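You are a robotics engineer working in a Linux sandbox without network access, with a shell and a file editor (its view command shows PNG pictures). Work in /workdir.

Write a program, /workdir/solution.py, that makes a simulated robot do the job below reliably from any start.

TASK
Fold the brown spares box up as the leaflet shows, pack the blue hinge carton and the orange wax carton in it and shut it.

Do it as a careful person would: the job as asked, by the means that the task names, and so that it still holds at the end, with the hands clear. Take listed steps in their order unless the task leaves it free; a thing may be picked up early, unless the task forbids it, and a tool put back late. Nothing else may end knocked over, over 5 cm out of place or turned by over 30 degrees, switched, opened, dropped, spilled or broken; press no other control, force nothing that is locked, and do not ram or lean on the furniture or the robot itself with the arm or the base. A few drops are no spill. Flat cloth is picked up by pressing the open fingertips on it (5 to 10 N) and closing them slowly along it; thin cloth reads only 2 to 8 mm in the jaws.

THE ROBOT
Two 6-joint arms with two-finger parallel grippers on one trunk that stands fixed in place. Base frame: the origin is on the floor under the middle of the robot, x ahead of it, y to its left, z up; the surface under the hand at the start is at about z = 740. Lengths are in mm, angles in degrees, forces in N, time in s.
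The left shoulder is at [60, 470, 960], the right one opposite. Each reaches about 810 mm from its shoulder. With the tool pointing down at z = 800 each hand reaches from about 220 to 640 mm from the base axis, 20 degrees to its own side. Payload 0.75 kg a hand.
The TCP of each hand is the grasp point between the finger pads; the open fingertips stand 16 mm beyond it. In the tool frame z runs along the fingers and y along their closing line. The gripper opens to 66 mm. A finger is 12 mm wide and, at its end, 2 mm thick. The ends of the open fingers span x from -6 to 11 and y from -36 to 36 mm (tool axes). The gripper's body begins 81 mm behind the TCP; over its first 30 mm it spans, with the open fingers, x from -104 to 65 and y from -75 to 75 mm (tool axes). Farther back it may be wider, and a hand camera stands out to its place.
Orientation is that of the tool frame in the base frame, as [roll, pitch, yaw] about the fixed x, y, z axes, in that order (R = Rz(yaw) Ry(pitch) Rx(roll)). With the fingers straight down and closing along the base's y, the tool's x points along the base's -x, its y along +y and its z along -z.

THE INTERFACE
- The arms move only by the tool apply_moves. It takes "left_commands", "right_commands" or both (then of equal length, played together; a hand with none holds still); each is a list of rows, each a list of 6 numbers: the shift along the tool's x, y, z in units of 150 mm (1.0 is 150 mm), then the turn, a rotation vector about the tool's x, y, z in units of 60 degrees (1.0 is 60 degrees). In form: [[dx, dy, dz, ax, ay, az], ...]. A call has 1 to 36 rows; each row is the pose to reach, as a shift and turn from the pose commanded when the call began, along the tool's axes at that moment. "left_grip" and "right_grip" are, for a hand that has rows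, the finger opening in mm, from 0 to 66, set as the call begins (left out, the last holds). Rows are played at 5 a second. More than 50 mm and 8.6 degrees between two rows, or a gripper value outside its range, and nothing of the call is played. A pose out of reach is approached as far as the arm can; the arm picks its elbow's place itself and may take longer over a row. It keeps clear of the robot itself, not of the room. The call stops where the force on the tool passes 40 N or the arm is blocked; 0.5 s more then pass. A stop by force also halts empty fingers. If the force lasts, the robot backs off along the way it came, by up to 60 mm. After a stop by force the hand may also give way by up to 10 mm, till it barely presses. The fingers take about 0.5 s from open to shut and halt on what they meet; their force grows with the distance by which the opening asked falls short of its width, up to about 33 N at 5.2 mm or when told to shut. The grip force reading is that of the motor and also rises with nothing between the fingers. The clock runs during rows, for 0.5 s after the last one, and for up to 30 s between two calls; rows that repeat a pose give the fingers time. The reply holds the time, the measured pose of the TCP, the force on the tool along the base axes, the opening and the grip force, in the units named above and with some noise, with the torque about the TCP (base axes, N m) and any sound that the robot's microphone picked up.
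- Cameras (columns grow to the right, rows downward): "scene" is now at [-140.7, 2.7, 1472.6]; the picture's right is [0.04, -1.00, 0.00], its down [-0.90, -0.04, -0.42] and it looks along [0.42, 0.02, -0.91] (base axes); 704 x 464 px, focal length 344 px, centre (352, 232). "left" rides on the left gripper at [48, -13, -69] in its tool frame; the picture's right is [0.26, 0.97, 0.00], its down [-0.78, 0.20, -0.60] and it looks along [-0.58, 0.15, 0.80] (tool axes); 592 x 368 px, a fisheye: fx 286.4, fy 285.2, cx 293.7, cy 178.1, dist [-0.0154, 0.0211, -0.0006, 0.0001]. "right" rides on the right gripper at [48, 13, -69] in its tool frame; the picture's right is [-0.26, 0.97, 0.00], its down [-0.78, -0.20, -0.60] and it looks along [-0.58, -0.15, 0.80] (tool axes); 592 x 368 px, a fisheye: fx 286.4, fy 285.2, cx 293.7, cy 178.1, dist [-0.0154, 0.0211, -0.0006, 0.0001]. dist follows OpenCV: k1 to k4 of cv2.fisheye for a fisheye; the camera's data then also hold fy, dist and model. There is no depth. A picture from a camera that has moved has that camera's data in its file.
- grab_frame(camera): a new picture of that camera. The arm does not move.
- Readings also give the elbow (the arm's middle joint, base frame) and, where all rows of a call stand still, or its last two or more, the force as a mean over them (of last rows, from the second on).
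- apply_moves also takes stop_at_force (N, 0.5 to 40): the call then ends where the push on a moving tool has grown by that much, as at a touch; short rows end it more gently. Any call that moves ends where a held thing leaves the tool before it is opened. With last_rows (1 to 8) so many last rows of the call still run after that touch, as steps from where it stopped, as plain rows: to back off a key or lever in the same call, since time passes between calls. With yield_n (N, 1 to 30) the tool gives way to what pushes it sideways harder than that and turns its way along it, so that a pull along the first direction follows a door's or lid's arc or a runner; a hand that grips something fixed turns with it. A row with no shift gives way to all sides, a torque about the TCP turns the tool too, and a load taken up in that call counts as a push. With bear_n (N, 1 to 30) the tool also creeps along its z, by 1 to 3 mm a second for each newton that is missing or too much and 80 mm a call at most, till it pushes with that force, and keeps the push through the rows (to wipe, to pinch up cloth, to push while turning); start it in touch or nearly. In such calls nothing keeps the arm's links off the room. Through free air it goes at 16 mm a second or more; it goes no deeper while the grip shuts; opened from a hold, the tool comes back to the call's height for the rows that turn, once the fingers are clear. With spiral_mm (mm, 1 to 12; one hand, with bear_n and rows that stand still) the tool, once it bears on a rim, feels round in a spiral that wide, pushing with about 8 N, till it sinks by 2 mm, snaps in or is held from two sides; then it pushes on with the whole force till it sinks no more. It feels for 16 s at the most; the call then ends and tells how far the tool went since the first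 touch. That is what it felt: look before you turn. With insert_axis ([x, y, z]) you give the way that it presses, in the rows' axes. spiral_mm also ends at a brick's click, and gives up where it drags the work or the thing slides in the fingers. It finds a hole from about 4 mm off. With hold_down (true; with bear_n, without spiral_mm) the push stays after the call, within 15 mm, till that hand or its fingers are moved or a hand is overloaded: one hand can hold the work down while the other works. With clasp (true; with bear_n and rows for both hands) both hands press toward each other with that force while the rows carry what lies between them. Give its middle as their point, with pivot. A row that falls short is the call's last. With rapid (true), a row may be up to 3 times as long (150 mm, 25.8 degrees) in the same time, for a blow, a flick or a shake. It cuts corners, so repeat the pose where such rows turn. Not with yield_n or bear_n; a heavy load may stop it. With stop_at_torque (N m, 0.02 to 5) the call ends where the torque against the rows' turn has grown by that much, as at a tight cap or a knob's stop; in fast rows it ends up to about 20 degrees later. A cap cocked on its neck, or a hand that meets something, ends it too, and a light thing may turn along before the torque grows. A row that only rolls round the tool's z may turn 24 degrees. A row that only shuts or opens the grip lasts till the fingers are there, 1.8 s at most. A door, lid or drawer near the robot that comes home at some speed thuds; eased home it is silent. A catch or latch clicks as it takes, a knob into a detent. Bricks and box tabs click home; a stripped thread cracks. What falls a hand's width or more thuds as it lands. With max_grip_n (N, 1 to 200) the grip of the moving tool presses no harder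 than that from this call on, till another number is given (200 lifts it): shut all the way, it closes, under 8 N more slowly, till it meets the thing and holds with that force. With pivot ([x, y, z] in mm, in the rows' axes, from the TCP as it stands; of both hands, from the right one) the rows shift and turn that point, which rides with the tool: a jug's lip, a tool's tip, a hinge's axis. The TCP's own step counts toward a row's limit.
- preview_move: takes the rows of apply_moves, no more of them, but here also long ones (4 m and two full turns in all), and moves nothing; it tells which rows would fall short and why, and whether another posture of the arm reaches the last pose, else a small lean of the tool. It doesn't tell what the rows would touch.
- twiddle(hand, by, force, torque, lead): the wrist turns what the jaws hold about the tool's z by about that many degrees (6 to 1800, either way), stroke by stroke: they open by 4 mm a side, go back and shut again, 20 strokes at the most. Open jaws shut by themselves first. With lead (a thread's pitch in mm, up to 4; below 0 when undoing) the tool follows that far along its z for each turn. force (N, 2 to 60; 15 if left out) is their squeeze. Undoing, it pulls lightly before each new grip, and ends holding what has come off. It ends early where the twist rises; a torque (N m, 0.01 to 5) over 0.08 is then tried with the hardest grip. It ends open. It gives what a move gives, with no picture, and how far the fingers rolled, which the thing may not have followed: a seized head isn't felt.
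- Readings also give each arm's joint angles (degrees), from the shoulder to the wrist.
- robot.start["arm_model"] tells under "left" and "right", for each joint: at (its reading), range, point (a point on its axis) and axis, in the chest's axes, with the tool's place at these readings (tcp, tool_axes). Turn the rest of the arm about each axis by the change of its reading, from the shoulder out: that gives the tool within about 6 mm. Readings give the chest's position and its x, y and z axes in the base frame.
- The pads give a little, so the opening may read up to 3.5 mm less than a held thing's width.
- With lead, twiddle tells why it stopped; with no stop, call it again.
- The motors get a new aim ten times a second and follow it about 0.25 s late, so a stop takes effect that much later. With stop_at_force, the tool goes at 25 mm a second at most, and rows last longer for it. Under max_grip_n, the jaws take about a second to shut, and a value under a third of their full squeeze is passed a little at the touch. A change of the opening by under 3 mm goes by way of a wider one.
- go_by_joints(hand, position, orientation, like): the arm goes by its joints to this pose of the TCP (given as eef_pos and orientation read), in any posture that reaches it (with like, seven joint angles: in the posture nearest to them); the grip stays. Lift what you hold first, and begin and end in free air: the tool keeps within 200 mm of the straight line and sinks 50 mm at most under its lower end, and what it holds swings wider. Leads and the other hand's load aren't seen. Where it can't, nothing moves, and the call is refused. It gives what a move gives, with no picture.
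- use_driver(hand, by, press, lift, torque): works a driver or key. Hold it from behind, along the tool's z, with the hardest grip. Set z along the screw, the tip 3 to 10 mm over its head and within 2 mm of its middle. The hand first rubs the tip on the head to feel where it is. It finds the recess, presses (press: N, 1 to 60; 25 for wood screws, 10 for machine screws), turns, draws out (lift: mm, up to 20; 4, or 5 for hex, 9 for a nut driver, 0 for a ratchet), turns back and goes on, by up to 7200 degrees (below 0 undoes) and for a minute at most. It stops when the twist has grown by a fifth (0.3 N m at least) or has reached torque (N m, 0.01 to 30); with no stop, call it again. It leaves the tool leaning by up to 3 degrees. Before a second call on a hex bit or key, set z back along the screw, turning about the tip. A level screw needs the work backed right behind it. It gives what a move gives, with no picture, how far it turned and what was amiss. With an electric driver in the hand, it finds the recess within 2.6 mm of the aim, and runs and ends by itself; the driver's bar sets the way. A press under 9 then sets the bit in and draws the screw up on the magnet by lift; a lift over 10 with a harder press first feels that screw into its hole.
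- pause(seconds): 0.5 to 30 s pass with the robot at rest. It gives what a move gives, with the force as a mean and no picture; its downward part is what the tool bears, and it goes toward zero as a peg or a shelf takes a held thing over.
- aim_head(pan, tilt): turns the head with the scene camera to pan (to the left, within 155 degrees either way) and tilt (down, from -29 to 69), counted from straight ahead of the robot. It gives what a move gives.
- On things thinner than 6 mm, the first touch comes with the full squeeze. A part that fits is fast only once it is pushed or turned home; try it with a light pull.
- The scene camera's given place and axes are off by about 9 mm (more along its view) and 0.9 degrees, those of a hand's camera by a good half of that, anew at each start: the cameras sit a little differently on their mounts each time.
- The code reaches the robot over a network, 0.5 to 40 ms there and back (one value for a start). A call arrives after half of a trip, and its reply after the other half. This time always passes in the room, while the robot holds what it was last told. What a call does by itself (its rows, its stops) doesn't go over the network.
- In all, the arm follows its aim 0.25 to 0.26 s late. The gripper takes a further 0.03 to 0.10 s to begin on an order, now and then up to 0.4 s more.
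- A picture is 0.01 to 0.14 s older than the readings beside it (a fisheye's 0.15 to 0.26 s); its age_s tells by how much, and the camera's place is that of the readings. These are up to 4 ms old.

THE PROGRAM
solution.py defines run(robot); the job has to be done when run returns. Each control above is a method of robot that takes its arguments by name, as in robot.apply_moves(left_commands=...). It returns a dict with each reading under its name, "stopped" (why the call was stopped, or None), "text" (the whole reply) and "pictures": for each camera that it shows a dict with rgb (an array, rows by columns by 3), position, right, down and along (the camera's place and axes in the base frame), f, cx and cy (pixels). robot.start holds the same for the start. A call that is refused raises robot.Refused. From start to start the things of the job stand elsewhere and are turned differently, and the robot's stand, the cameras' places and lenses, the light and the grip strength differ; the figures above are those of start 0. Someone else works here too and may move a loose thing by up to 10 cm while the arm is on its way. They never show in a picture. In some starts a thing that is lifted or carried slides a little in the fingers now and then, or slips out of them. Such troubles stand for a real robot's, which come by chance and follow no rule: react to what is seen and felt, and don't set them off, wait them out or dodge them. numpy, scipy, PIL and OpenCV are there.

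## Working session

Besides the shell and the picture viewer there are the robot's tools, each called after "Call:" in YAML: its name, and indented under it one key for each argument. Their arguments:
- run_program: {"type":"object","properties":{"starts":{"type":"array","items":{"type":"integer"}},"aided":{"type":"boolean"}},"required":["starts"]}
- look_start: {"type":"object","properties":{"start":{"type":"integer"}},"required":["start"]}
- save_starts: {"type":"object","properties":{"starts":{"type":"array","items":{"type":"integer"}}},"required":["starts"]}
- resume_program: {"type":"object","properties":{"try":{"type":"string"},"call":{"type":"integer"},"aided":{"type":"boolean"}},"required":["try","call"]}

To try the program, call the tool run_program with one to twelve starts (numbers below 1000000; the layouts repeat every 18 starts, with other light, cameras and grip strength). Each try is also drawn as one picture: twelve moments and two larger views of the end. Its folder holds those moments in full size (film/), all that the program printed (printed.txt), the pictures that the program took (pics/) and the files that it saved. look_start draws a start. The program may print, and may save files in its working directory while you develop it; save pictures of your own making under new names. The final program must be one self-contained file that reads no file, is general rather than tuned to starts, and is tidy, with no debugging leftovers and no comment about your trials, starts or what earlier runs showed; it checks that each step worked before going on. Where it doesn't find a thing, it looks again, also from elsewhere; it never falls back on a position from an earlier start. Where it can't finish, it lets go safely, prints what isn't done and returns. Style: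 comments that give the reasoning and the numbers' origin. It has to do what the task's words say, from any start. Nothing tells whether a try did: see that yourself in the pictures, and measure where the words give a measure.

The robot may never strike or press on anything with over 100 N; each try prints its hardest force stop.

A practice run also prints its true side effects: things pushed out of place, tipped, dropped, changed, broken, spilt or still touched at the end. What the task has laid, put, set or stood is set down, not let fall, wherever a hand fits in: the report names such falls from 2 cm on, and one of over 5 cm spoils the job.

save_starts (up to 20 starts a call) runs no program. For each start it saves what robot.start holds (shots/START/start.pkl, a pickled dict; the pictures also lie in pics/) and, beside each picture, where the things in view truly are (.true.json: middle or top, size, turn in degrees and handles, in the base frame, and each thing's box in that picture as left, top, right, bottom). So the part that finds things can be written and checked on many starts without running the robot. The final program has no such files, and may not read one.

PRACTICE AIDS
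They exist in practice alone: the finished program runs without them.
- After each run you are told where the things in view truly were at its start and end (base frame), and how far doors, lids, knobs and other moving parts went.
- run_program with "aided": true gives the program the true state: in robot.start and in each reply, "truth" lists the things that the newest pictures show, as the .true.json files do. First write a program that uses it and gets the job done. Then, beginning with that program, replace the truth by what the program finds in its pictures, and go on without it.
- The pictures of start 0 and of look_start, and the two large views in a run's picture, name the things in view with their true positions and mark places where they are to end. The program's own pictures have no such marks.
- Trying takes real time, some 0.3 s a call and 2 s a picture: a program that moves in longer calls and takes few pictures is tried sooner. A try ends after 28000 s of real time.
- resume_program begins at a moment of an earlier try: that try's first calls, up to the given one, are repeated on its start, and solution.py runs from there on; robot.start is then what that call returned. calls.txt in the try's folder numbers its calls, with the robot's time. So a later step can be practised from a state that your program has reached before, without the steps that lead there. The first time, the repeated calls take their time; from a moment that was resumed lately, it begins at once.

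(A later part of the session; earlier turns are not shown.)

```bash
cd /workdir && cat src/c_vision.py
```

```text
# ----------------------------------------------------------------------------- finding the box

COLOUR_STEP, DARK_LINE, ANY_EDGE = range(3)
DIRECTIONS = 24                     # edge directions told apart, 15 degrees each


def line_maps(rgb):
    """How much each pixel looks like each kind of line, for each direction of its normal.

    Board and wooden table are about equally bright, but the table is yellower. That tint,
    log G - 0.6 log R - 0.4 log B, does not change in shadow. It steps by about 0.03 at a cut
    edge; a crease is about 6 % darker than the board; faces at an angle differ by 12 % or more.
    These typical values give 1 in the maps."""
    logs = np.log(rgb.astype(np.float32) + 5)
    light, tint = logs.mean(-1), logs @ np.float32([-0.6, 1, -0.4])
    maps = np.empty((3, DIRECTIONS) + light.shape, np.float32)
    y, x = np.mgrid[-9:10, -9:10]
    for k in range(DIRECTIONS // 2):
        angle = 360 * k / DIRECTIONS
        across, along = (x * cos(angle) + y * sin(angle)) / 1.15, (y * cos(angle) - x * sin(angle)) / 3.5
        bell = np.exp(-(across ** 2 + along ** 2) / 2)
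        step, ridge = across * bell, (across ** 2 - np.average(across ** 2, weights=bell)) * bell
        step, ridge = (2 * kernel / np.abs(kernel).sum() for kernel in (step, ridge))
        tint_step = cv2.filter2D(tint, -1, step) / 0.03
        light_step = np.abs(cv2.filter2D(light, -1, step)) / 0.12
        dark = cv2.filter2D(light, -1, ridge) / 0.04 - light_step
        both_ways = slice(k, None, DIRECTIONS // 2)
        maps[COLOUR_STEP, both_ways] = tint_step, -tint_step
        maps[DARK_LINE, both_ways] = dark
        maps[ANY_EDGE, both_ways] = np.maximum(np.hypot(light_step, tint_step), dark / 2)
    return maps


def stated_pose(picture):
    axes = np.array([picture['right'], picture['down'], picture['along']]).T
    return vec(*picture['position']), Rotation.from_matrix(axes).as_matrix()


class View:
    """A picture, the best known pose of its camera, and spheres that cover the arms in it."""

    def __init__(self, picture, pose, spheres):
        self.picture, self.pose = picture, pose
        # The spheres are kept in the camera's frame, where its own hand stays put.
        spheres = spheres[np.linalg.norm(spheres[:, :3] - pose[0], axis=1) > spheres[:, 3]]
        self.middles, self.radii = (spheres[:, :3] - pose[0]) @ pose[1], spheres[:, 3]
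        self.fisheye = picture.get('model') == 'fisheye'
        # Halved, a hand camera's pixel covers about 2 mm of the box, as the scene camera's does.
        self.scale = 0.5 if self.fisheye else 1
        self.rgb = cv2.resize(np.ascontiguousarray(picture['rgb']), None, fx=self.scale, fy=self.scale,
                              interpolation=cv2.INTER_AREA)
        self.size = vec(*self.rgb.shape[1::-1])
        self.maps, self.lenient = line_maps(self.rgb), {}

    def pixels(self, points, pose=None):
        eye, R = pose or self.pose
        local, lens = (points - eye) @ R, self.picture
        if self.fisheye:
            radius = np.hypot(local[..., :1], local[..., 1:2]) + 1e-9
            angle = np.arctan2(radius, local[..., 2:])
            flat = local[..., :2] / radius * angle * np.polyval([*lens['dist'][::-1], 1], angle ** 2)
        else:
            flat = local[..., :2] / local[..., 2:]
        return (flat * (lens['f'], lens.get('fy', lens['f'])) + (lens['cx'], lens['cy'])) * self.scale - 0.5

    def open_to(self, points, pose=None):
        """Whether points are well inside the picture and not behind the robot."""
        eye, R = pose or self.pose
        off_centre = np.abs(self.pixels(points, pose) - self.size / 2)
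        inside = (off_centre < self.size / 2 - 8).all(1) & (np.linalg.norm(off_centre, axis=1) < self.size[0] / 2)
        rays, reach = unit(points - eye), np.linalg.norm(points - eye, axis=1)
        along = rays @ R @ self.middles.T
        miss = (self.middles ** 2).sum(1) - along ** 2
        behind_arm = ((miss < self.radii ** 2) & (along > 0) & (along < reach[:, None] + 10)).any(1)
        # The chest plate reaches to x = 170 and up to z = 840.
        height_at_plate = eye[2] + (170 - eye[0]) * rays[:, 2] / (rays[:, 0] + 1e-9)
        behind_chest = (points[:, 0] < 185) | ((eye[0] < 170) & (height_at_plate < 855))
        return inside & ~behind_arm & ~behind_chest

    def expected(self, shape, pose=None):
        """The marks that should show: their numbers, their places on the blank, their kinds of
        line, and +1 or -1 as their panel shows its inner or its outer face."""
        eye = (pose or self.pose)[0]
        every = np.arange(len(MARK_PANEL))
        cut, crease, gap = (MARK_SORT == sort for sort in (CUT, CREASE, GAP))
        sight = np.einsum('nij,ni->nj', shape.turns[MARK_PANEL], eye - shape.points(every, MARK_PLACE))
        sense, outside = np.sign(sight[:, 2]), (sight * MARK_NORMAL).sum(1)
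        fold = np.clip(shape.folds[MARK_PANEL], -100, 100) * crease
        # A cut edge shows its far corner against the background where its cut face is in sight,
        # else its near one. A crease shows its inner corner if both inner faces are in sight.
        inner = (sense > 0) & (sight[:, 2] * cos(fold) - outside * sin(fold) > 0)
        face = np.select([cut, gap, inner], [-sense * np.sign(outside), 0.7, 1], -1) * CARD / 2
        local = MARK_PLACE + face[:, None] * (UP - MARK_NORMAL * (sin(fold / 2) / cos(fold / 2))[:, None])
        points = shape.points(every, local)
        lying = (points[:, 2] < TABLE + 5) & (shape.turns[MARK_PANEL, 2, 2] > cos(10))
        kind = np.select([~cut & (np.abs(fold) < 10), lying], [DARK_LINE, COLOUR_STEP], ANY_EDGE)
        # Far or foreshortened marks are thinned out to about one in 3 pixels.
        spacing = np.linalg.norm(self.pixels(shape.points(every, local + 10 * MARK_TANGENT), pose)
                                 - self.pixels(points, pose), axis=1)
        distinct = np.where(gap, lying & (spacing > 5), every * 0.618 % 1 < spacing / 3) & ~(lying & MARK_BLURRED)
        seen = distinct & self.open_to(points, pose) & ~shape.hides(eye, points)
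        return every[seen], local[seen], kind[seen], sense[seen]

    def lines(self, shape, marks, local, sense, pose=None):
        """Pixel and outward normal in the picture of each mark."""
        points = shape.points(marks, local)
        pixels = self.pixels(points, pose)
        along = unit(self.pixels(points + shape.directions(marks, MARK_TANGENT[marks]), pose) - pixels)
        return pixels, along[:, ::-1] * (-1, 1) * sense[:, None]

    def match(self, shape, span, pose=None):
        """For each expected mark the strongest fitting line within span pixels across it."""
        marks, local, kind, sense = self.expected(shape, pose)
        pixels, normals = self.lines(shape, marks, local, sense, pose)
        offsets = np.arange(-span - 1.5, span + 1.6, 0.25)
        probes = pixels[:, None] + offsets[:, None] * normals[:, None]
        layer = (kind * DIRECTIONS + direction_numbers(normals))[:, None] + 0 * offsets
        profiles = map_coordinates(self.maps.reshape(-1, *self.rgb.shape[:2]),
                                   [layer, probes[..., 1], probes[..., 0]], order=1)
        # A parabola through the values a pixel to either side places the peak between pixels.
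        best, rows = profiles[:, 4:-4].argmax(1) + 4, np.arange(len(marks))
        before, peak, after = (profiles[rows, best + k] for k in (-4, 0, 4))
        shift = offsets[best] + (after - before) / (4 * peak - 2 * before - 2 * after + 1e-9)
        found = (peak > 0.35) & (peak > before) & (peak > after) & (np.abs(shift) < span)
        return marks[found], local[found], sense[found], (pixels + shift[:, None] * normals)[found], len(marks)

    def misfit(self, shape, matched, pose=None):
        marks, local, sense, found, _ = matched
        pixels, normals = self.lines(shape, marks, local, sense, pose)
        return ((found - pixels) * normals).sum(1)

    def agreement(self, box, pose=None):
        """How many marks have their line within a pixel, and how many should show."""
        matched = self.match(Shape(box), 3, pose)
        return int((np.abs(self.misfit(Shape(box), matched, pose)) < 1).sum()), matched[-1]

    def lenient_maps(self, slack):
        """Line maps that forgive slack pixels; capped, and zero on average over any clutter."""
        if slack not in self.lenient:
            disc = cv2.getStructuringElement(cv2.MORPH_ELLIPSE, (2 * slack + 1,) * 2)
            maps = [cv2.dilate(np.clip(m, 0, 1.2), disc) for m in self.maps.reshape(-1, *self.rgb.shape[:2])]
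            self.lenient = {slack: np.reshape([m - cv2.blur(m, (25, 25)) for m in maps], self.maps.shape)}
        return self.lenient[slack]

    def scores(self, box, slack, shifts=np.zeros((1, 3)), panels=NAMES):
        """How well the picture supports these panels at each shift; a mark on nothing costs 0.1."""
        shape = Shape(box)
        expected = self.expected(shape)
        wanted = np.isin(NAMES, panels)[MARK_PANEL[expected[0]]]
        marks, local, kind, sense = (part[wanted] for part in expected)
        direction = direction_numbers(self.lines(shape, marks, local, sense)[1])
        pixels = self.pixels(shape.points(marks, local) + shifts[:, None])
        column, row = np.clip(pixels + 0.5, 0, self.size - 1).astype(int).transpose(2, 0, 1)
        return (self.lenient_maps(slack)[kind, direction, row, column] - 0.1).sum(1)


def direction_numbers(normals):
    return np.rint(np.arctan2(normals[:, 1], normals[:, 0]) / (2 * np.pi) * DIRECTIONS).astype(int) % DIRECTIONS


def search_place(views, box, reach, swing, panels=NAMES):
    """Try the box all over a square on the table and a range of yaws, coarsely and then finely."""
    for reach, swing, step, slack in ((reach, swing, 8, 2), (9, 3, 3, 1)):
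        grid = np.arange(-(reach // step), reach // step + 1) * step
        shifts = np.array([vec(x, y, 0) for x in grid for y in grid])
        # At the blank's rim, 230 mm out, a yaw step of step / 4 degrees is as long as a grid step.
        yaws = box['yaw'] + np.linspace(-swing, swing, 2 * int(np.ceil(4 * swing / step)) + 1)
        scores = np.array([sum(view.scores({**box, 'yaw': yaw}, slack, shifts, panels) for view in views)
                           for yaw in yaws])
        i, j = np.unravel_index(scores.argmax(), scores.shape)
        box = {**box, 'x': box['x'] + shifts[j, 0], 'y': box['y'] + shifts[j, 1], 'yaw': yaws[i]}
    return box


def search_fold(views, box, name):
    """Try one fold at all angles; each 20 degrees from the expected one needs one more mark's support."""
    expected = box.get(name, 0)
    angles = np.arange(-54 if 'ear' in name else -12, 125, 1.5 if name in ('back', 'lid') else 3)
    scores = [sum(view.scores({**box, name: angle}, 1)[0] for view in views) for angle in angles]
    return {**box, name: angles[np.argmax(scores - np.abs(angles - expected) / 20)]}


def adjust(views, build, spread, spans, start=None):
    """Least-squares fit of numbers x, a priori 0 +- spread, to the lines in the views.

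    build(x) gives the box state and each view's camera pose. Lines are matched anew for each
    span; the Cauchy loss keeps shadows and wood grain from pulling."""
    x = np.zeros(len(spread)) if start is None else start
    for span in spans:
        box, poses = build(x)
        matches = [view.match(Shape(box), span, pose) for view, pose in zip(views, poses)]

        def residuals(x):
            box, poses = build(x)
            shape = Shape(box)
            misfits = np.concatenate([view.misfit(shape, matched, pose)
                                      for view, matched, pose in zip(views, matches, poses)])
            return np.r_[np.sign(misfits) * np.sqrt(np.log1p((4 * misfits / span) ** 2)), x / spread]

        x = least_squares(residuals, x, x_scale=spread, max_nfev=12, ftol=1e-4).x
    return x


def camera_on_box(view, box, pose):
    """The camera pose near the given one at which the picture fits the box best."""
    change = adjust([view], lambda x: (box, [nudged(pose, x)]), vec(15, 15, 15, 3, 3, 3), (7, 4, 3, 2))
    return nudged(pose, change)


def track(views, box, unsure, reach, swing):
    """The box state that fits the views, given the expected one, and the share of marks that agree."""
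    sure = []
    for name, (parent, _) in PANELS.items():
        if parent is None or parent in sure and name not in unsure:
            sure.append(name)
    box = search_place(views, box, reach, swing, sure)
    for name in unsure:
        box = search_fold(views, box, name)
    # The long walls and the lid keep creeping by a few degrees; all else rests or is locked.
    keys = ['x', 'y', 'yaw'] + [name for name in NAMES if name in unsure or name in box.keys() & {'front', 'back', 'lid'}]

    def build(x):
        return {**box, **{key: box[key] + change for key, change in zip(keys, x)}}, [view.pose for view in views]

    box = build(adjust(views, build, np.full(len(keys), 3.), (4, 2.5, 2)))[0]
    agreeing, showing = np.sum([view.agreement(box) for view in views], 0)
    return box, agreeing / max(showing, 60)


# ----------------------------------------------------------------------------- finding the cartons

# Each carton's hand, its size, and the weights on log R, G, B that tell it from wood and board,
# with about half of its difference from them as the threshold.
CARTONS = {'blue hinge carton': ('left', vec(100, 52, 19), (-1, 0, 1.15), 0.58),
           'orange wax carton': ('right', vec(90, 45, 18), (1.1, -1, 0), 0.27)}
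CELL = 2.0                          # mm per cell of the top view


def find_carton(view, name, box, base=TABLE):
    """The carton's x, y and yaw if it lies flat at height base, and how well its outline fits (0 to 1).

    The picture is redrawn as a top view of the plane of the carton's top. There the carton
    covers its top face and its foot as seen through that plane."""
    _, size, weights, threshold = CARTONS[name]
    corner, top, eye = vec(170, -660), base + size[2], view.pose[0]
    cells = np.stack(np.meshgrid(np.arange(280), np.arange(660)), -1)
    points = np.dstack([corner + cells * CELL, np.full(cells.shape[:2], top)])
    colour = np.log(view.rgb + np.float32(5)) @ np.float32(weights)
    colour = cv2.remap(colour, view.pixels(points).astype(np.float32), None, cv2.INTER_LINEAR)
    sparse = points[::2, ::2].reshape(-1, 3)
    visible = (view.open_to(sparse) & ~Shape(box).hides(eye, sparse)).reshape(330, 140).repeat(2, 0).repeat(2, 1)
    if not visible.any():
        return None, 0
    distance = np.linalg.norm(points - box_frame(box)[0], axis=-1)
    near_box = visible & (distance <= np.median(distance[visible]))       # mostly table and board
    colour = (colour - np.median(colour[near_box])) / threshold
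    # Closing joins the mask up over the carton's white print.
    mask = cv2.morphologyEx((visible & (colour > 1)).astype(np.uint8), cv2.MORPH_CLOSE, np.ones((5, 5)))
    face = np.array([(1, 1), (1, -1), (-1, -1), (-1, 1)]) * size[:2] / 2

    def filled(outline):
        hull = cv2.convexHull(np.rint(outline * 16).astype(np.int32))
        return (cv2.fillConvexPoly(np.zeros_like(mask), hull, 1, shift=4) > 0) & visible

    def mismatch(place, blob):
        upper = place[:2] + face @ rot(UP, place[2])[:2, :2].T
        lower = upper + (eye[:2] - upper) * size[2] / (eye[2] - base)
        model = filled((np.vstack([upper, lower]) - corner) / CELL)
        return 1 - np.count_nonzero(model & blob) / np.count_nonzero(model | blob)

    best = None, 0
    for contour in cv2.findContours(mask, cv2.RETR_EXTERNAL, cv2.CHAIN_APPROX_SIMPLE)[0]:
        blob = filled(contour[:, 0])
        area = np.count_nonzero(blob) * CELL ** 2 / (size[0] * size[1])
        if 0.55 < area < 2.5 and np.percentile(colour[blob], 85) > 1.35:
            start = min((vec(*points[blob].mean(0)[:2], yaw) for yaw in range(0, 180, 10)),
                        key=lambda place: mismatch(place, blob))
            fit = minimize(mismatch, start, args=(blob,), method='Nelder-Mead',
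                           options={'initial_simplex': start + 8 * np.eye(4, 3), 'xatol': 0.3, 'fatol': 0.01})
            if 1 - fit.fun > best[1]:
                best = dict(zip(('x', 'y', 'yaw'), fit.x)), 1 - fit.fun
    return best
```

```bash
cd /workdir && cat src/d_motion.py
```

```text
# ----------------------------------------------------------------------------- moving the arms

TIP = vec(2, 0, 16)                 # middle between the fingertips, in the tool frame
OPEN, FULL = 66, 200                # widest opening; the max_grip_n that lifts the limit
# The joints are soft. From their readings against their commands: stiffness in N m per degree,
# sag in degrees per N m of the arm's weight, and the lag by friction in degrees.
STIFFNESS = vec(1.3, 4.2, 4, 0.95, 1, 0.25)
SAG = vec(0, 0.132, 0.118, 0.75, 0.4, 0)
LAG, LAG_PER_LOAD = vec(0.16, 0, 0.4, 0.2, 0.22, 0.15), vec(0, 0.1, 0, 0, 0, 0)
# Likely size of an arm's reading errors: joint zeros, place of the arm, seat of its camera.
ERROR_SPREAD = vec(2, 0.7, 0.7, 4, 2, 2, 3, 3, 1, 4, 4, 5, 0.4, 0.4, 0.4)


def to(place=None, axes=None, push=(0, 0, 0)):
    """A waypoint in the box frame: fingertip place, tool axes (None keeps either) and force in N."""
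    return place, axes, vec(*push)


def pointing(azimuth, dip, roll=0):
    """Tool axes for fingers that point along azimuth and dip below level; at roll 0 the camera is below."""
    return rot(UP, azimuth) @ rot(Y, dip) @ TOOL_AXES @ rot(UP, roll)


class Arm:
    """One arm: where it truly is, and what to command so that it gets where it should."""

    def __init__(self, hand, start):
        self.hand, self.tip, self.errors = hand, TIP, np.zeros(15)
        self.holding = None         # how it holds the box down
        self.load = None            # the carton in its jaws, and the fingertips' pose in that carton's frame
        self.read(start)
        self.mount = relative(self.stated, stated_pose(start['pictures'][hand]))
        self.settle()

    def read(self, reply):
        self.stated = (vec(*reply[self.hand + '_eef_pos']),
                       Rotation.from_euler('xyz', reply[self.hand + '_orientation'], degrees=True).as_matrix())
        self.opening = reply[self.hand + '_grip_width']
        # Pose and joint angles are rounded separately, so their mean is finer than either.
        self.q = np.delete(vec(*reply[self.hand + '_joint angles']), 2)
        if self.q[2] > 20:
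            self.q += np.clip(joints_for(self.hand, self.stated, self.q) - self.q, -0.15, 0.15) / 2

    def settle(self):
        """Take the present pose as the goal, without any push."""
        self.command, self.aimed, self.goal = self.stated, self.q, self.true_pose(self.q)
        self.push, self.heading = np.zeros(3), np.zeros(6)

    def true_pose(self, q, errors=None):
        errors = self.errors if errors is None else errors
        p, R = tool_pose(self.hand, q + errors[:6])
        return p + errors[6:9], R

    def camera_pose(self, q, errors):
        return nudged(compose(self.true_pose(q, errors), self.mount), errors[9:])

    def readings_for(self, pose, near=None):
        return joints_for(self.hand, (pose[0] - self.errors[6:9], pose[1]), near) - self.errors[:6]

    def aim(self, pose, push):
        """The pose to command so that, despite sag and friction, the tool gets there and pushes so."""
        q = self.readings_for(pose, self.aimed)
        self.heading = np.clip(self.heading + (q - self.aimed) / 0.12, -1, 1)
        self.aimed, self.goal, self.push = q, pose, push
        (p, R), axes, points = chain(self.hand, q)
        weight = weight_torques(self.hand, q)
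        torques = np.cross(axes, (p + R @ self.tip - points) / 1000) @ push
        lead = self.heading * (LAG + LAG_PER_LOAD * np.abs(weight)) - SAG * weight + torques / STIFFNESS
        return tool_pose(self.hand, q + lead)


class Rig:
    """Both arms and the cameras, worked in the frame of the box."""

    def __init__(self, robot):
        self.robot = robot
        self.arms = {hand: Arm(hand, robot.start) for hand in SIDE}
        self.box = {'x': 0, 'y': 0, 'yaw': 0}
        self.scene_error = np.zeros(6)
        self.clicks = 0
        for hand, arm in self.arms.items():
            self.by_joints(hand, arm.aim(arm.goal, arm.push), arm.q)

    def call(self, control, **arguments):
        reply = getattr(self.robot, control)(**arguments)
        for arm in self.arms.values():
            arm.read(reply)
        self.clicks += str(reply.get('heard')).count('click')
        return reply

    def by_joints(self, hand, command, like):
        self.arms[hand].command = command
        return self.call('go_by_joints', hand=hand, position=command[0].tolist(), like=np.insert(like, 2, 0).tolist(),
                         orientation=Rotation.from_matrix(command[1]).as_euler('xyz', degrees=True).tolist())

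    def in_base(self, hand, place, axes):
        return compose(box_frame(self.box), (place - axes @ self.arms[hand].tip, axes))

    def where(self, hand, measured=False):
        """The fingertip's goal, or its measured pose, in the box frame."""
        arm = self.arms[hand]
        p, R = relative(box_frame(self.box), arm.true_pose(arm.q) if measured else arm.goal)
        return p + R @ arm.tip, R

    def path(self, hand, ways, step=30):
        """Straight lines through the waypoints, as base-frame poses and pushes for one row each."""
        yaw = rot(UP, self.box['yaw'])
        pose, push, path = self.where(hand), self.arms[hand].push, []
        for place, axes, new_push in ways:
            new_pose = pose[0] if place is None else place, pose[1] if axes is None else axes
            for t in np.linspace(0, 1, steps_needed(pose, new_pose, step, 6.5) + 1)[1:]:
                path.append((self.in_base(hand, *between(pose, new_pose, t)), push + (yaw @ new_push - push) * t))
            pose, push = new_pose, yaw @ new_push
        return path

    def play(self, paths, patience=4, **options):
        """Run one path for each given hand, all in step."""
        last, rows = {hand: self.arms[hand].command for hand in paths}, []
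        for i in range(max(map(len, paths.values()))):
            new = {hand: self.arms[hand].aim(*path[min(i, len(path) - 1)]) for hand, path in paths.items()}
            count = max(steps_needed(last[hand], new[hand], 49, 8.4) for hand in paths)    # the limits of a row
            rows += [(i, {hand: between(last[hand], new[hand], t) for hand in paths})
                     for t in np.linspace(0, 1, count + 1)[1:]]
            last = new
        for first in range(0, len(rows), 30):
            batch, commands = rows[first:first + 30], {}
            for hand in paths:
                changes = [relative(self.arms[hand].command, row[hand]) for _, row in batch]
                commands[hand + '_commands'] = [np.r_[p / 150, turn_vector(R) / 60].tolist() for p, R in changes]
                self.arms[hand].command = batch[-1][1][hand]
            reply = self.call('apply_moves', **commands, **options)
            stopped = reply['stopped'] or next((key for key in reply if 'out of reach' in key), None)
            if stopped:
                i = batch[int(stopped.split()[3]) - 1 if 'in row' in stopped else -1][0]
                rest = {hand: path[min(i, len(path) - 1):] for hand, path in paths.items()}
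                return self.go_on(rest, stopped, patience, options)

    def go_on(self, paths, stopped, patience, options):
        """Play the rest after a harmless stop: card that folds away from the jaws counts as a lost
        load, and an intended push can pass the force limit, as the joints' friction adds to its reading."""
        aims = {hand: paths.get(hand, [(arm.goal, arm.push)]) for hand, arm in self.arms.items()}
        overloaded = [hand for hand in SIDE if 'force' in stopped and hand in stopped and aims[hand][0][1].any()]
        if not patience or not (overloaded or 'held thing' in stopped) or any(self.arms[hand].load for hand in paths):
            raise Trouble(stopped)
        for hand in overloaded:
            aims[hand] = [(pose, 0.7 * push) for pose, push in aims[hand]]
        # Any stop makes both arms give up their commands, so they get them anew, the holding one first.
        for hand in sorted(SIDE, key=lambda hand: hand in paths):
            arm = self.arms[hand]
            if hand in paths:
                arm.aimed = arm.q
            self.by_joints(hand, arm.aim(*aims[hand][0]), arm.q)
        self.play({hand: aims[hand] for hand in paths}, patience - 1, **options)

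    def move(self, hand, *ways, grip=None, squeeze=FULL, step=30):
        """Move the fingertip through waypoints, step mm a row; the jaws go to grip as it starts."""
        options = {} if grip is None else {hand + '_grip': float(grip), 'max_grip_n': squeeze}
        self.play({hand: self.path(hand, ways or [to()], step)}, **options)

    def lift(self, hand, height, **options):
        self.move(hand, to(self.where(hand)[0] + height * UP), **options)

    def travel(self, hand, place, axes, grip=None):
        """Go through free air by the joints, which keeps the wrist within its ranges."""
        arm, pose = self.arms[hand], self.in_base(hand, place, axes)
        start, end = arm.aimed, arm.readings_for(pose)
        if start[4] * end[4] < 0 or min(abs(start[4]), abs(end[4])) < 15:
            # Rows cannot lead the wrist through its straight posture.
            arm.aimed = end - np.sign(end - start)
            stopped = self.by_joints(hand, arm.aim(pose, np.zeros(3)), end)['stopped']
            if stopped:
                raise Trouble(stopped)
            start = end
        count = int(np.abs((end - start) * vec(2, 2, 1.5, 1, 1, 0.8)).max() / 6) + 1
        path = [(arm.true_pose(q), np.zeros(3)) for q in np.linspace(start, end, count + 1)[1:]]
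        self.play({hand: path}, **({} if grip is None else {hand + '_grip': float(grip)}))
        if np.linalg.norm(arm.true_pose(arm.q)[0] - pose[0]) > 3.5:
            # Rows count from a command that cannot be read; a miss in free air means it has drifted.
            self.by_joints(hand, arm.command, end)

    def can_reach(self, hand, place, axes):
        """Whether a pose is within reach and the joints' ranges, and clear of chest plate and leaflet."""
        pose = self.in_base(hand, place, axes)
        if not 150 < np.linalg.norm(pose[0] - HAND * pose[1][:, 2] - shoulder(hand)) < 588:
            return False
        q = self.arms[hand].readings_for(pose)
        # Corners of the finger rail, the camera and the bracket opposite it. The chest plate ends at
        # x = 176 and z = 850; the leaflet leans back from about x = 650.
        corners = [(x, k * y, z) for x, y, z in ((-30, 76, -80), (30, 76, -80), (68, 28, -66), (-118, 21, -99))
                   for k in (1, -1)]
        x, _, z = (pose[0] + np.array(corners) @ pose[1].T).T
        return (q[1] < 67 and q[4] < 122 and max(abs(q[3]), abs(q[5])) < 170
                and not ((x < 182) & (z < 850) | (x > 630 + 0.3 * (z - TABLE))).any())

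    def view(self, camera):
        picture = self.robot.grab_frame(camera=camera)['pictures'][camera]
        spheres = np.vstack([arm_spheres(hand, arm.q + arm.errors[:6], arm.opening) + vec(*arm.errors[6:9], 0)
                             for hand, arm in self.arms.items()])
        if camera == 'scene':
            return View(picture, nudged(stated_pose(picture), self.scene_error), spheres)
        arm = self.arms[camera]
        return View(picture, arm.camera_pose(arm.q, arm.errors), spheres)

    def views(self, *cameras):
        # Pictures are up to 0.26 s old, so the arms first get time to come to rest.
        self.call('pause', seconds=0.5)
        return [self.view(camera) for camera in cameras]
```

```bash
cd /workdir && sed -n 1,420p src/e_job.py
```

```text
# ----------------------------------------------------------------------------- the job

# Where the box is put for each stage (x, y, yaw). Each place lets both hands reach their work,
# keeps them off the chest plate and keeps the lid short of the leaflet that stands behind it.
PLACE_FOR_BACK, PLACE_FOR_FRONT = vec(315, 25, 20), vec(348, 20, 14)
PLACE_FOR_SIDES, PLACE_FOR_LID = vec(425, 0, 0), vec(365, 0, 0)
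# Where each hand's carton waits: just outside the 250 mm circle that the blank's sides sweep.
PARKING = {'left': {'x': 325, 'y': 440, 'yaw': 90}, 'right': {'x': 290, 'y': -290, 'yaw': 90}}
LOW = 14                            # height at which cartons are carried over the table
WALL = {'front': -1, 'back': 1}
# Calibration views, for the right hand: aim point (u, v) on the blank, distance of the fingertips,
# azimuth off the line from the shoulder, dip and roll. They vary every joint as the work does.
CALIBRATION_VIEWS = [(40, -70, 200, 0, 80, 0), (0, -130, 110, 0, 88, 120), (80, -20, 170, 50, 50, 150),
                     (120, -40, 190, 50, 38, 10), (60, 30, 130, 20, 62, -40), (130, -110, 130, 0, 88, -130),
                     (110, -80, 170, -50, 55, -60), (20, -150, 120, -20, 80, 30)]


def place_of(thing):
    return vec(thing['x'], thing['y'], thing['yaw'])


def placed(box, place):
    return {**box, 'x': place[0], 'y': place[1], 'yaw': place[2]}


class Job(Rig):

    def __init__(self, robot):
        super().__init__(robot)
        self.parked = set()

    # ------------------------------------------------------------------------- looking

    def look(self, *hands, unsure=None):
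        """Fit the box to new pictures; unsure gives the folds that have changed, with their likely angles.

        Returns how far the box lies from where it was thought to be."""
        unsure = unsure or {}
        expected = self.box = {**self.box, **unsure}
        for cameras in (hands, SIDE):
            views = self.views('scene', *cameras)
            box, share = track(views, expected, list(unsure), 24, 6)
            if share < 0.6:                                     # someone may have moved it by 10 cm
                box, share = max((box, share), track(views, expected, list(unsure), 136, 40), key=lambda fit: fit[1])
            if share > 0.35:
                self.box = box
                return np.abs((place_of(box) - place_of(expected)) * (1, 1, 3)).max()
        raise Trouble('the box is not to be seen')

    def hover(self, hand, place, axes, grip, unsure=None):
        """Stop short of the work and look from there, until the box is where the hand was aimed."""
        for _ in range(4):
            self.travel(hand, place, axes, grip)
            if self.look(hand, unsure=unsure) < 15:
                return
        raise Trouble('the box keeps moving')

    def require(self, name, angle):
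        if self.box[name] < angle:
            raise Trouble(f'the {name} fold stands at only {self.box[name]:.0f} degrees')

    def stand_by(self, hand):
        """Beside the box, out of the scene camera's view of it, with the hand's camera on it."""
        s = SIDE[hand]
        self.let_go(hand)
        self.arms[hand].tip = TIP
        self.travel(hand, *relative(box_frame(self.box), (vec(350, 290 * s, TABLE + 190), pointing(-75 * s, 62))), OPEN)

    def find_blank(self):
        """Find the flat blank with the scene camera, turning the head if need be."""
        for pan in (0, 25, -25):
            self.call('aim_head', pan=pan, tilt=55)
            view, = self.views('scene')
            box = search_place([view], {'x': 350, 'y': 0, 'yaw': 0}, 240, 60)
            agreeing, showing = view.agreement(box, camera_on_box(view, box, view.pose))
            if agreeing > max(0.5 * showing, 60):
                self.box = box
                return view
        raise Trouble('the flat blank is not to be seen')

    def calibration_views(self, hand):
        s, views = SIDE[hand], []
        origin = relative(box_frame(self.box), (shoulder(hand), np.eye(3)))[0]
        for u, v, distance, azimuth, dip, roll in CALIBRATION_VIEWS:
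            target = vec(u, -s * v, 0)
            outward = unit((target - origin) * (1, 1, 0))
            axes = pointing(np.degrees(np.arctan2(outward[1], outward[0])) - s * azimuth, dip, -s * roll)
            for inward in (0, 30, -30, 60, -60, 90, 120, 160):
                place = target - distance * axes[:, 2] - inward * outward
                if self.can_reach(hand, place, axes):
                    self.travel(hand, place, axes)
                    views.append((hand, *self.views(hand), self.arms[hand].q))
                    break
        self.stand_by(hand)
        return views

    def survey(self):
        """Find the blank, and use it as a target to calibrate both arms and all three cameras."""
        for hand in SIDE:
            self.stand_by(hand)
        self.find_blank()
        before = place_of(self.box)
        shots = self.calibration_views('left') + self.calibration_views('right')
        scene = self.find_blank()
        if np.abs(place_of(self.box) - before).max() > 5:
            raise Trouble('the blank was moved during calibration')
        self.calibrate(shots, scene)

    def calibrate(self, shots, scene):
        rough, views = self.box, [view for _, view, _ in shots]
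        spread = np.r_[20, 20, 2, ERROR_SPREAD, ERROR_SPREAD]

        def errors(x):
            return {'left': x[3:18], 'right': x[18:]}

        def build(x):
            return (placed(rough, place_of(rough) + x[:3]),
                    [self.arms[hand].camera_pose(q, errors(x)[hand]) for hand, _, q in shots])

        def pose_misfit(x, found):
            box, poses = build(x)
            gaps = [relative(relative(box_frame(box), poses[i]), pose) for i, pose in found.items()]
            return np.concatenate([np.r_[p / 3, turn_vector(R)] for p, R in gaps] + [x / spread])

        # At first the stated camera poses are too far off to match lines by. So each picture is
        # searched on its own, and the arms are fitted to the poses of those that fit well.
        x = np.zeros(len(spread))
        for reach, swing in ((64, 8), (24, 4)):
            box, poses = build(x)
            found = {}
            for i, view in enumerate(views):
                view.pose = poses[i]
                seen = search_place([view], box, reach, swing)
                pose = camera_on_box(view, seen, view.pose)
                agreeing, showing = view.agreement(seen, pose)
                if agreeing > max(0.68 * showing, 30):
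                    found[i] = relative(box_frame(seen), pose)
            x = least_squares(pose_misfit, x, args=(found,), loss='soft_l1', x_scale=spread, max_nfev=20).x
        x = adjust(views, build, spread, (4, 2.5, 2), x)
        box, poses = build(x)
        shares = [np.divide(*np.add(view.agreement(box, pose), (0, 1))) for view, pose in zip(views, poses)]
        for hand in SIDE:
            if sum(share > 0.6 for share, shot in zip(shares, shots) if shot[0] == hand) < 5:
                raise Trouble(f'the pictures of the {hand} hand do not fit together')
        for hand, arm in self.arms.items():
            arm.errors = errors(x)[hand]
            arm.goal = arm.true_pose(arm.aimed)
        stated = stated_pose(scene.picture)
        p, R = relative(stated, compose(box_frame(box), relative(box_frame(rough), scene.pose)))
        self.scene_error = adjust([scene], lambda y: (box, [nudged(stated, y)]), vec(9, 9, 14, 1, 1, 1),
                                  (6, 3, 2, 2), np.r_[p, turn_vector(R)])
        self.box = box

    # ------------------------------------------------------------------------- holding the box

    def upright(self, hand, place, closing, lean=0):
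        """Axes for fingers that point down, leaning away from the shoulder, and close along closing;
        of the two ways round, the one that turns the wrist less."""
        frame = box_frame(self.box)
        azimuth = np.degrees(np.arctan2(closing[0], -closing[1]))
        if pointing(azimuth, 0)[:, 2] @ (place - frame[1].T @ (shoulder(hand) - frame[0])) < 0:
            azimuth += 180
        return pointing(azimuth, 90 - lean)

    def press(self, hand, u, v, force):
        """Pin the blank to the table with shut fingers that slant in from the hand's own side."""
        arm, place, ways = self.arms[hand], vec(u, v, CARD), []
        if not arm.holding:
            arm.tip = vec(7.5, 0, 16)
            self.travel(hand, place + 70 * UP, pointing(-103 * SIDE[hand], 51), 0)
            ways = [to(place + 12 * UP), to(place + 4 * UP), to(place)]
        elif arm.holding != ('press', u, v):
            # With only its front wall up, the blank would tip onto its lid; so the fingers stay low.
            ways = [to(), to(self.where(hand)[0] + 7 * UP), to(place + 7 * UP), to(place)]
        self.move(hand, *ways, to(push=-force * UP))
        arm.holding = 'press', u, v

    def clamp_front(self, hand, v, destination):
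        """Hold the box by its front wall, v mm to the hand's side, after sliding it to a destination."""
        arm, s = self.arms[hand], SIDE[hand]
        if arm.holding == ('clamp', v):
            return
        self.stand_by(OTHER[hand])
        self.let_go(hand)
        arm.tip, place, axes = TIP, vec(-66.5, v * s, 24), pointing(-90 * s, 75, 180)
        # The hand comes and goes by the front, since the bent flap overhangs the box.
        self.hover(hand, place + (-35, 30 * s, 75), axes, 44)
        self.move(hand, to(place + 50 * UP, axes), to(place))
        self.move(hand, grip=0)
        if not 0.8 < arm.opening < 6:
            raise Trouble('the front wall is not in the jaws')
        if np.abs((destination - place_of(self.box)) * (1, 1, 3)).max() > 12:
            self.drag(hand, place + UP, axes, destination)
        self.move(hand, to(push=-8 * UP))
        arm.holding = 'clamp', v

    def drag(self, hand, place, axes, *destinations):
        """Slide the box, held at the given pose, through places on the table."""
        ways, last = [], place_of(self.box)
        for destination in destinations:
            count = int(np.abs((destination - last) * (1, 1, 4)).max() / 18) + 1
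            ways += [to(*relative(box_frame(self.box), compose(box_frame(placed({}, stop)), (place, axes))))
                     for stop in np.linspace(last, destination, count + 1)[1:]]
            last = destination
        self.move(hand, *ways)
        self.box = placed(self.box, last)

    def let_go(self, hand):
        arm = self.arms[hand]
        if not arm.holding:
            return
        place = self.where(hand)[0]
        if arm.holding[0] == 'clamp':
            self.move(hand)
            self.move(hand, to(), to(), to(), to(place + 50 * UP), to(place + (-35, 30 * SIDE[hand], 75)), grip=30)
        else:
            self.move(hand, to(), to(place + 9 * UP), to(place + 70 * UP))
        arm.holding = None

    def back_off(self):
        """After trouble: stop pushing, put down what is held and draw the hands out the way they came in."""
        self.call('pause', seconds=0.5)
        for hand, arm in sorted(self.arms.items(), key=lambda item: bool(item[1].holding)):
            pins_blank = arm.holding and arm.holding[0] == 'press'      # that keeps it from tipping
            if not pins_blank:
                arm.tip = TIP
                arm.settle()
            self.by_joints(hand, arm.aim(arm.goal, arm.push), arm.q)
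            place, axes = self.where(hand)
            if arm.load and arm.opening > 38:
                self.lift(hand, max(100 - place[2], 0) * (abs(place[1]) < 170))
                self.put_aside(hand)
            elif not arm.holding:
                arm.load = None
                self.move(hand, grip=min(OPEN, arm.opening + 16))
                steep = axes[2, 2] < -sin(35)
                self.move(hand, to(place + (max(110 - place[2], 0) * UP if steep
                                            else max(190 - abs(place[1]), 0) * SIDE[hand] * Y)))
            if not pins_blank:
                self.stand_by(hand)

    # ------------------------------------------------------------------------- front and back wall

    def crank(self, hand, name, u, crease, length, axes):
        """Give a flat end panel a first bend, so that a finger can get at it.

        Nothing gets under board that lies on the table. So the jaws span the panel: one tip pins
        its crease, the other presses on its cut edge, and the hand rocks 30 degrees about the
        first. The edge comes up by friction, and the panel keeps about a third of that angle."""
        arm, s = self.arms[hand], SIDE[hand]
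        place, down = vec(u, s * (crease + length + 4 - 66.3), CARD), -14 * UP
        inner, low_edge = -np.sign(s * axes[1, 1]), 7.5 if axes[2, 0] < 0 else -3.3
        # Rocked 2.6 degrees outward, the outer tip stands on the table as the inner one meets the board.
        arm.tip, landing = vec(low_edge, 33.3 * inner, 16), rot(X, -2.6 * s) @ axes
        self.hover(hand, place + 70 * UP, landing, OPEN)
        self.move(hand, to(place + 12 * UP, landing), to(place + 4 * UP), to(place), to(push=down))
        arm.tip = vec(low_edge, 31 * inner, 16)
        self.move(hand, *[to(place, push=down)] * 4, grip=52, squeeze=12)
        self.move(hand, to(place, rot(X, 30 * s) @ axes, down))
        held = arm.opening > 56.5                   # a tip that slips off the edge closes to about 54
        arm.tip = vec(low_edge, 33.3 * inner, 16)
        self.move(hand, *[to(place, push=-4 * UP)] * 2, to(place + 4 * UP, rot(X, 15 * s) @ axes),
                  to(place + 50 * UP, axes), grip=OPEN)
        self.box[name] = 10 if held else 0
        if not held:
            raise Trouble(f'the finger slipped off the {name} panel')

    def ear_axes(self, hand, wall):
        return self.upright(hand, vec(90 * WALL[wall], 105 * SIDE[hand], 0), Y, 15 if wall == 'back' else -8)

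    def take_ear(self, hand, wall, *destinations):
        """Crank an ear up, grip it from edge to edge (56 mm) and slide the blank by it."""
        arm, s, k, ear = self.arms[hand], SIDE[hand], WALL[wall], f'{hand} {wall} ear'
        if self.box.get(ear, 0) < 7:
            self.crank(hand, ear, 88 * k, 105, 63, self.ear_axes(hand, wall))
        # The tips stay just above the neighbouring flat panel, and the raised ear is between them.
        arm.tip, place = TIP, vec(96.7 * k, 136 * s, 5.3)
        axes = self.upright(hand, place, X)
        self.hover(hand, place + 70 * UP, axes, OPEN, {ear: self.box[ear]})
        self.require(ear, 4)
        self.move(hand, to(place + 10 * UP, axes), to(place))
        self.move(hand, grip=44)
        if not 51 < arm.opening < 60:
            raise Trouble(f'the {ear} is not in the jaws')
        self.drag(hand, place + 2 * UP, axes, *destinations)
        return place, axes

    def fetch_blank(self):
        """Where the right hand cannot reach its back ear, the left hand first brings the blank over."""
        self.arms['right'].tip = TIP
        if not self.can_reach('right', vec(97, -120, 5), pointing(0, 90)):
            self.take_ear('left', 'back', vec(*PLACE_FOR_BACK[:2], self.box['yaw']), PLACE_FOR_BACK - (0, 0, 8))
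            self.move('left', grip=OPEN)
            self.lift('left', 60)
            self.stand_by('left')
            self.look()

    def start_wall(self, wall):
        """Bend a long wall by its ear, as far as the hand can tilt; it then stands off the table at about 20 degrees."""
        hand, k = 'right', WALL[wall]
        if self.box.get(wall, 0) > 13:
            return
        self.let_go('left')
        # The blank is drawn in before it is turned, so that its lid does not sweep far back.
        route = [vec(*PLACE_FOR_BACK[:2], self.box['yaw']), PLACE_FOR_BACK] if wall == 'back' else [PLACE_FOR_FRONT]
        place, axes = self.take_ear(hand, wall, *route)
        crease, peak = vec(66.5 * k, place[1], CARD / 2), 56 if wall == 'back' else 50

        def at(angle):
            # The ear is held a little raised, so that the inner tip clears the side wall beside it.
            R = rot(Y, -k * angle)
            return to(crease + R @ (place - crease + (0, 2, 7)), R @ rot(X, -6) @ axes)

        self.press('left', 12, 65, 16)
        self.move(hand, at(0), *map(at, arc(0, peak)), *[at(peak)] * 8, *map(at, arc(peak, 22)))
        self.move(hand, grip=OPEN)
        place, axes = self.where(hand)
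        self.move(hand, to(place - 10 * axes[:, 2]), to(place - 80 * axes[:, 2]))
        self.look(hand, unsure={wall: 21, f'{hand} {wall} ear': 12})
        self.require(wall, 13)

    def fold_front(self):
        """Hook a finger under the front wall and push it over. A crease keeps only about 60 % of
        the angle at which it is held for some seconds, so an upright wall takes 160 degrees."""
        hand, arm, v = 'right', self.arms['right'], -42

        def at(angle, force=1):
            if angle <= 90:             # the wall's edge slides up the slanted finger
                height = np.interp(angle, [22, 55, 90], [6, 38, 49])
                return to(vec(-68 - 62.5 * cos(angle), v, height), push=vec(4, 0, 2 * cos(angle)) * force)
            radius = np.interp(angle, [90, 130], [48, 55])
            return to(on_panel({'front': angle}, 'front', -66.5 - radius, v, -CARD / 2),
                      push=vec(sin(angle), 0, cos(angle)) * 5 * force)

        self.press('left', 12, 65, 14)
        start = self.box['front']
        if start < 35:
            # Left bent, the cranked ear would prop the wall on the side panel past 90 degrees.
            arm.tip, place = TIP, vec(-92, -150, CARD)
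            self.travel(hand, place + 60 * UP, pointing(90, 75), 0)
            self.move(hand, to(place + 10 * UP), *[to(place, push=-7 * UP)] * 9)
            self.lift(hand, 60, grip=OPEN)
        arm.tip, place = vec(2, 33.3, 16), at(start)[0] - X * np.interp(start, [22, 60], [2, 15])
        self.travel(hand, place + 64 * UP, pointing(90, 58), OPEN)
        self.move(hand, to(place))
        for begin, end, step in ((start, 90, 10), (90, 135, 10), (135, 160, 2)):
            self.move(hand, *map(at, arc(begin, end, step)))
        self.call('pause', seconds=15)
        self.move(hand, *[at(angle, 0) for angle in arc(160, 90, 20)], to(vec(-100, v, 40)), to(vec(-100, v - 30, 90)))
        self.move(hand, to(vec(60, -250, 130)))
        self.look(hand, unsure={'front': 90, 'left front ear': -33, 'right front ear': -33})
        self.require('front', 75)

    def fold_back(self):
        """Clamp the lid's right wing and swing back wall and lid over, past the front wall."""
        hand, arm, helper = 'right', self.arms['right'], self.arms['left']

        def at(angle, v=120, force=0):
            # The wing's own fold and a slant of the hand keep the gripper's body off the table.
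            wing, slant = np.interp(angle, [22, 150], [20, -16]), np.interp(angle, [22, 90, 150], [22, -10, -20])
            return to(on_panel({'back': angle, 'right wing': wing}, 'right wing', 208, -v),
                      rot(Y, 90 - angle) @ rot(UP, -wing) @ rot(X, slant) @ pointing(90, 0, 180),
                      force * vec(-2 * sin(angle), 0, -np.interp(angle, [22, 90], [0, 3])))

        def on_wall(angle):
            return on_panel({'back': angle}, 'back', 131, 50, -CARD / 2)

        self.press('left', 15, 200, 16)
        arm.tip, start = TIP, max(self.box['back'], 32)
        if start < 45:
            axes = rot(Y, 85) @ rot(UP, -24) @ rot(X, 22) @ pointing(90, 0, 180)
            self.travel(hand, vec(185, -200, 90), axes, OPEN)
            self.move(hand, to(vec(185, -185, 56)), to(vec(196, -120, 56)))
        else:
            self.travel(hand, *at(start, 200)[:2], OPEN)
        self.move(hand, at(start))
        self.move(hand, grip=0, squeeze=15)
        if arm.opening < 0.8:
            raise Trouble('the wing is not in the jaws')
        for begin, end in ((start, 90), (90, 130), (130, 149)):
            self.move(hand, *[at(angle, force=1) for angle in arc(begin, end, 10)])
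        self.move(hand, to(push=(1, 0, -5)))
        # From here on the lid's crease would give instead, so the left hand presses the wall itself.
        self.let_go('left')
        helper.tip = TIP
        self.travel('left', on_wall(141) + 45 * UP, pointing(-90, 58))
        self.move('left', to(on_wall(141)))
        self.play({'left': self.path('left', [to(on_wall(146), push=-12 * UP), to(on_wall(160), push=-18 * UP)], 1.2),
                   hand: self.path(hand, [to(*at(152)[:2], -3 * UP)], 1)})
        self.call('pause', seconds=15)
        self.move('left', to(on_wall(146)), to(on_wall(138)), to(on_wall(141) + 60 * UP))
        self.press('left', 15, 200, 12)
        self.move(hand, *[at(angle, force=(angle - 94) / 65) for angle in arc(152, 94)])
        self.move(hand, to(), to(), to(), at(94, 200), grip=OPEN)
        self.let_go('left')
        self.stand_by(hand)
        self.look(hand, unsure={'back': 87, 'lid': 0, 'right wing': 0, 'left back ear': -33, 'right back ear': -33})
        self.require('back', 80)

    # ------------------------------------------------------------------------- ears and side walls

    def fold_ears(self, hand):
        """Sweep both ears of one side round their upright creases with shut fingers."""
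        arm, s = self.arms[hand], SIDE[hand]
        ears = {wall: f'{hand} {wall} ear' for wall in ('back', 'front')}
        # Azimuth, dip and roll at the start and the end of the sweep; they keep the hand clear of
        # the lid, of the table and of the other hand.
        postures = {'back': vec((105, 40, 30), (62, 40, 90)), 'front': vec((70, 68, 10), (95, 38, 25))}

        def at(wall, angle, gap=3, force=0):
            folds, (first, last) = {wall: 91, ears[wall]: angle}, postures[wall] * (-s, 1, -s)
            u = WALL[wall] * (66.5 + np.interp(angle, [-10, 60], [19, 28]))
            return to(on_panel(folds, ears[wall], u, 153 * s, -CARD / 2 - gap),
                      pointing(*first + (last - first) * max(angle, 0) / 146),
                      panel_poses(folds)[ears[wall]][1][:, 2] * force)

        self.clamp_front(OTHER[hand], 62, PLACE_FOR_SIDES)
        self.look(hand, unsure={ear: self.box.get(ear, 0) for ear in ears.values()})
        for wall, ear in ears.items():
            start = self.box[ear]
```

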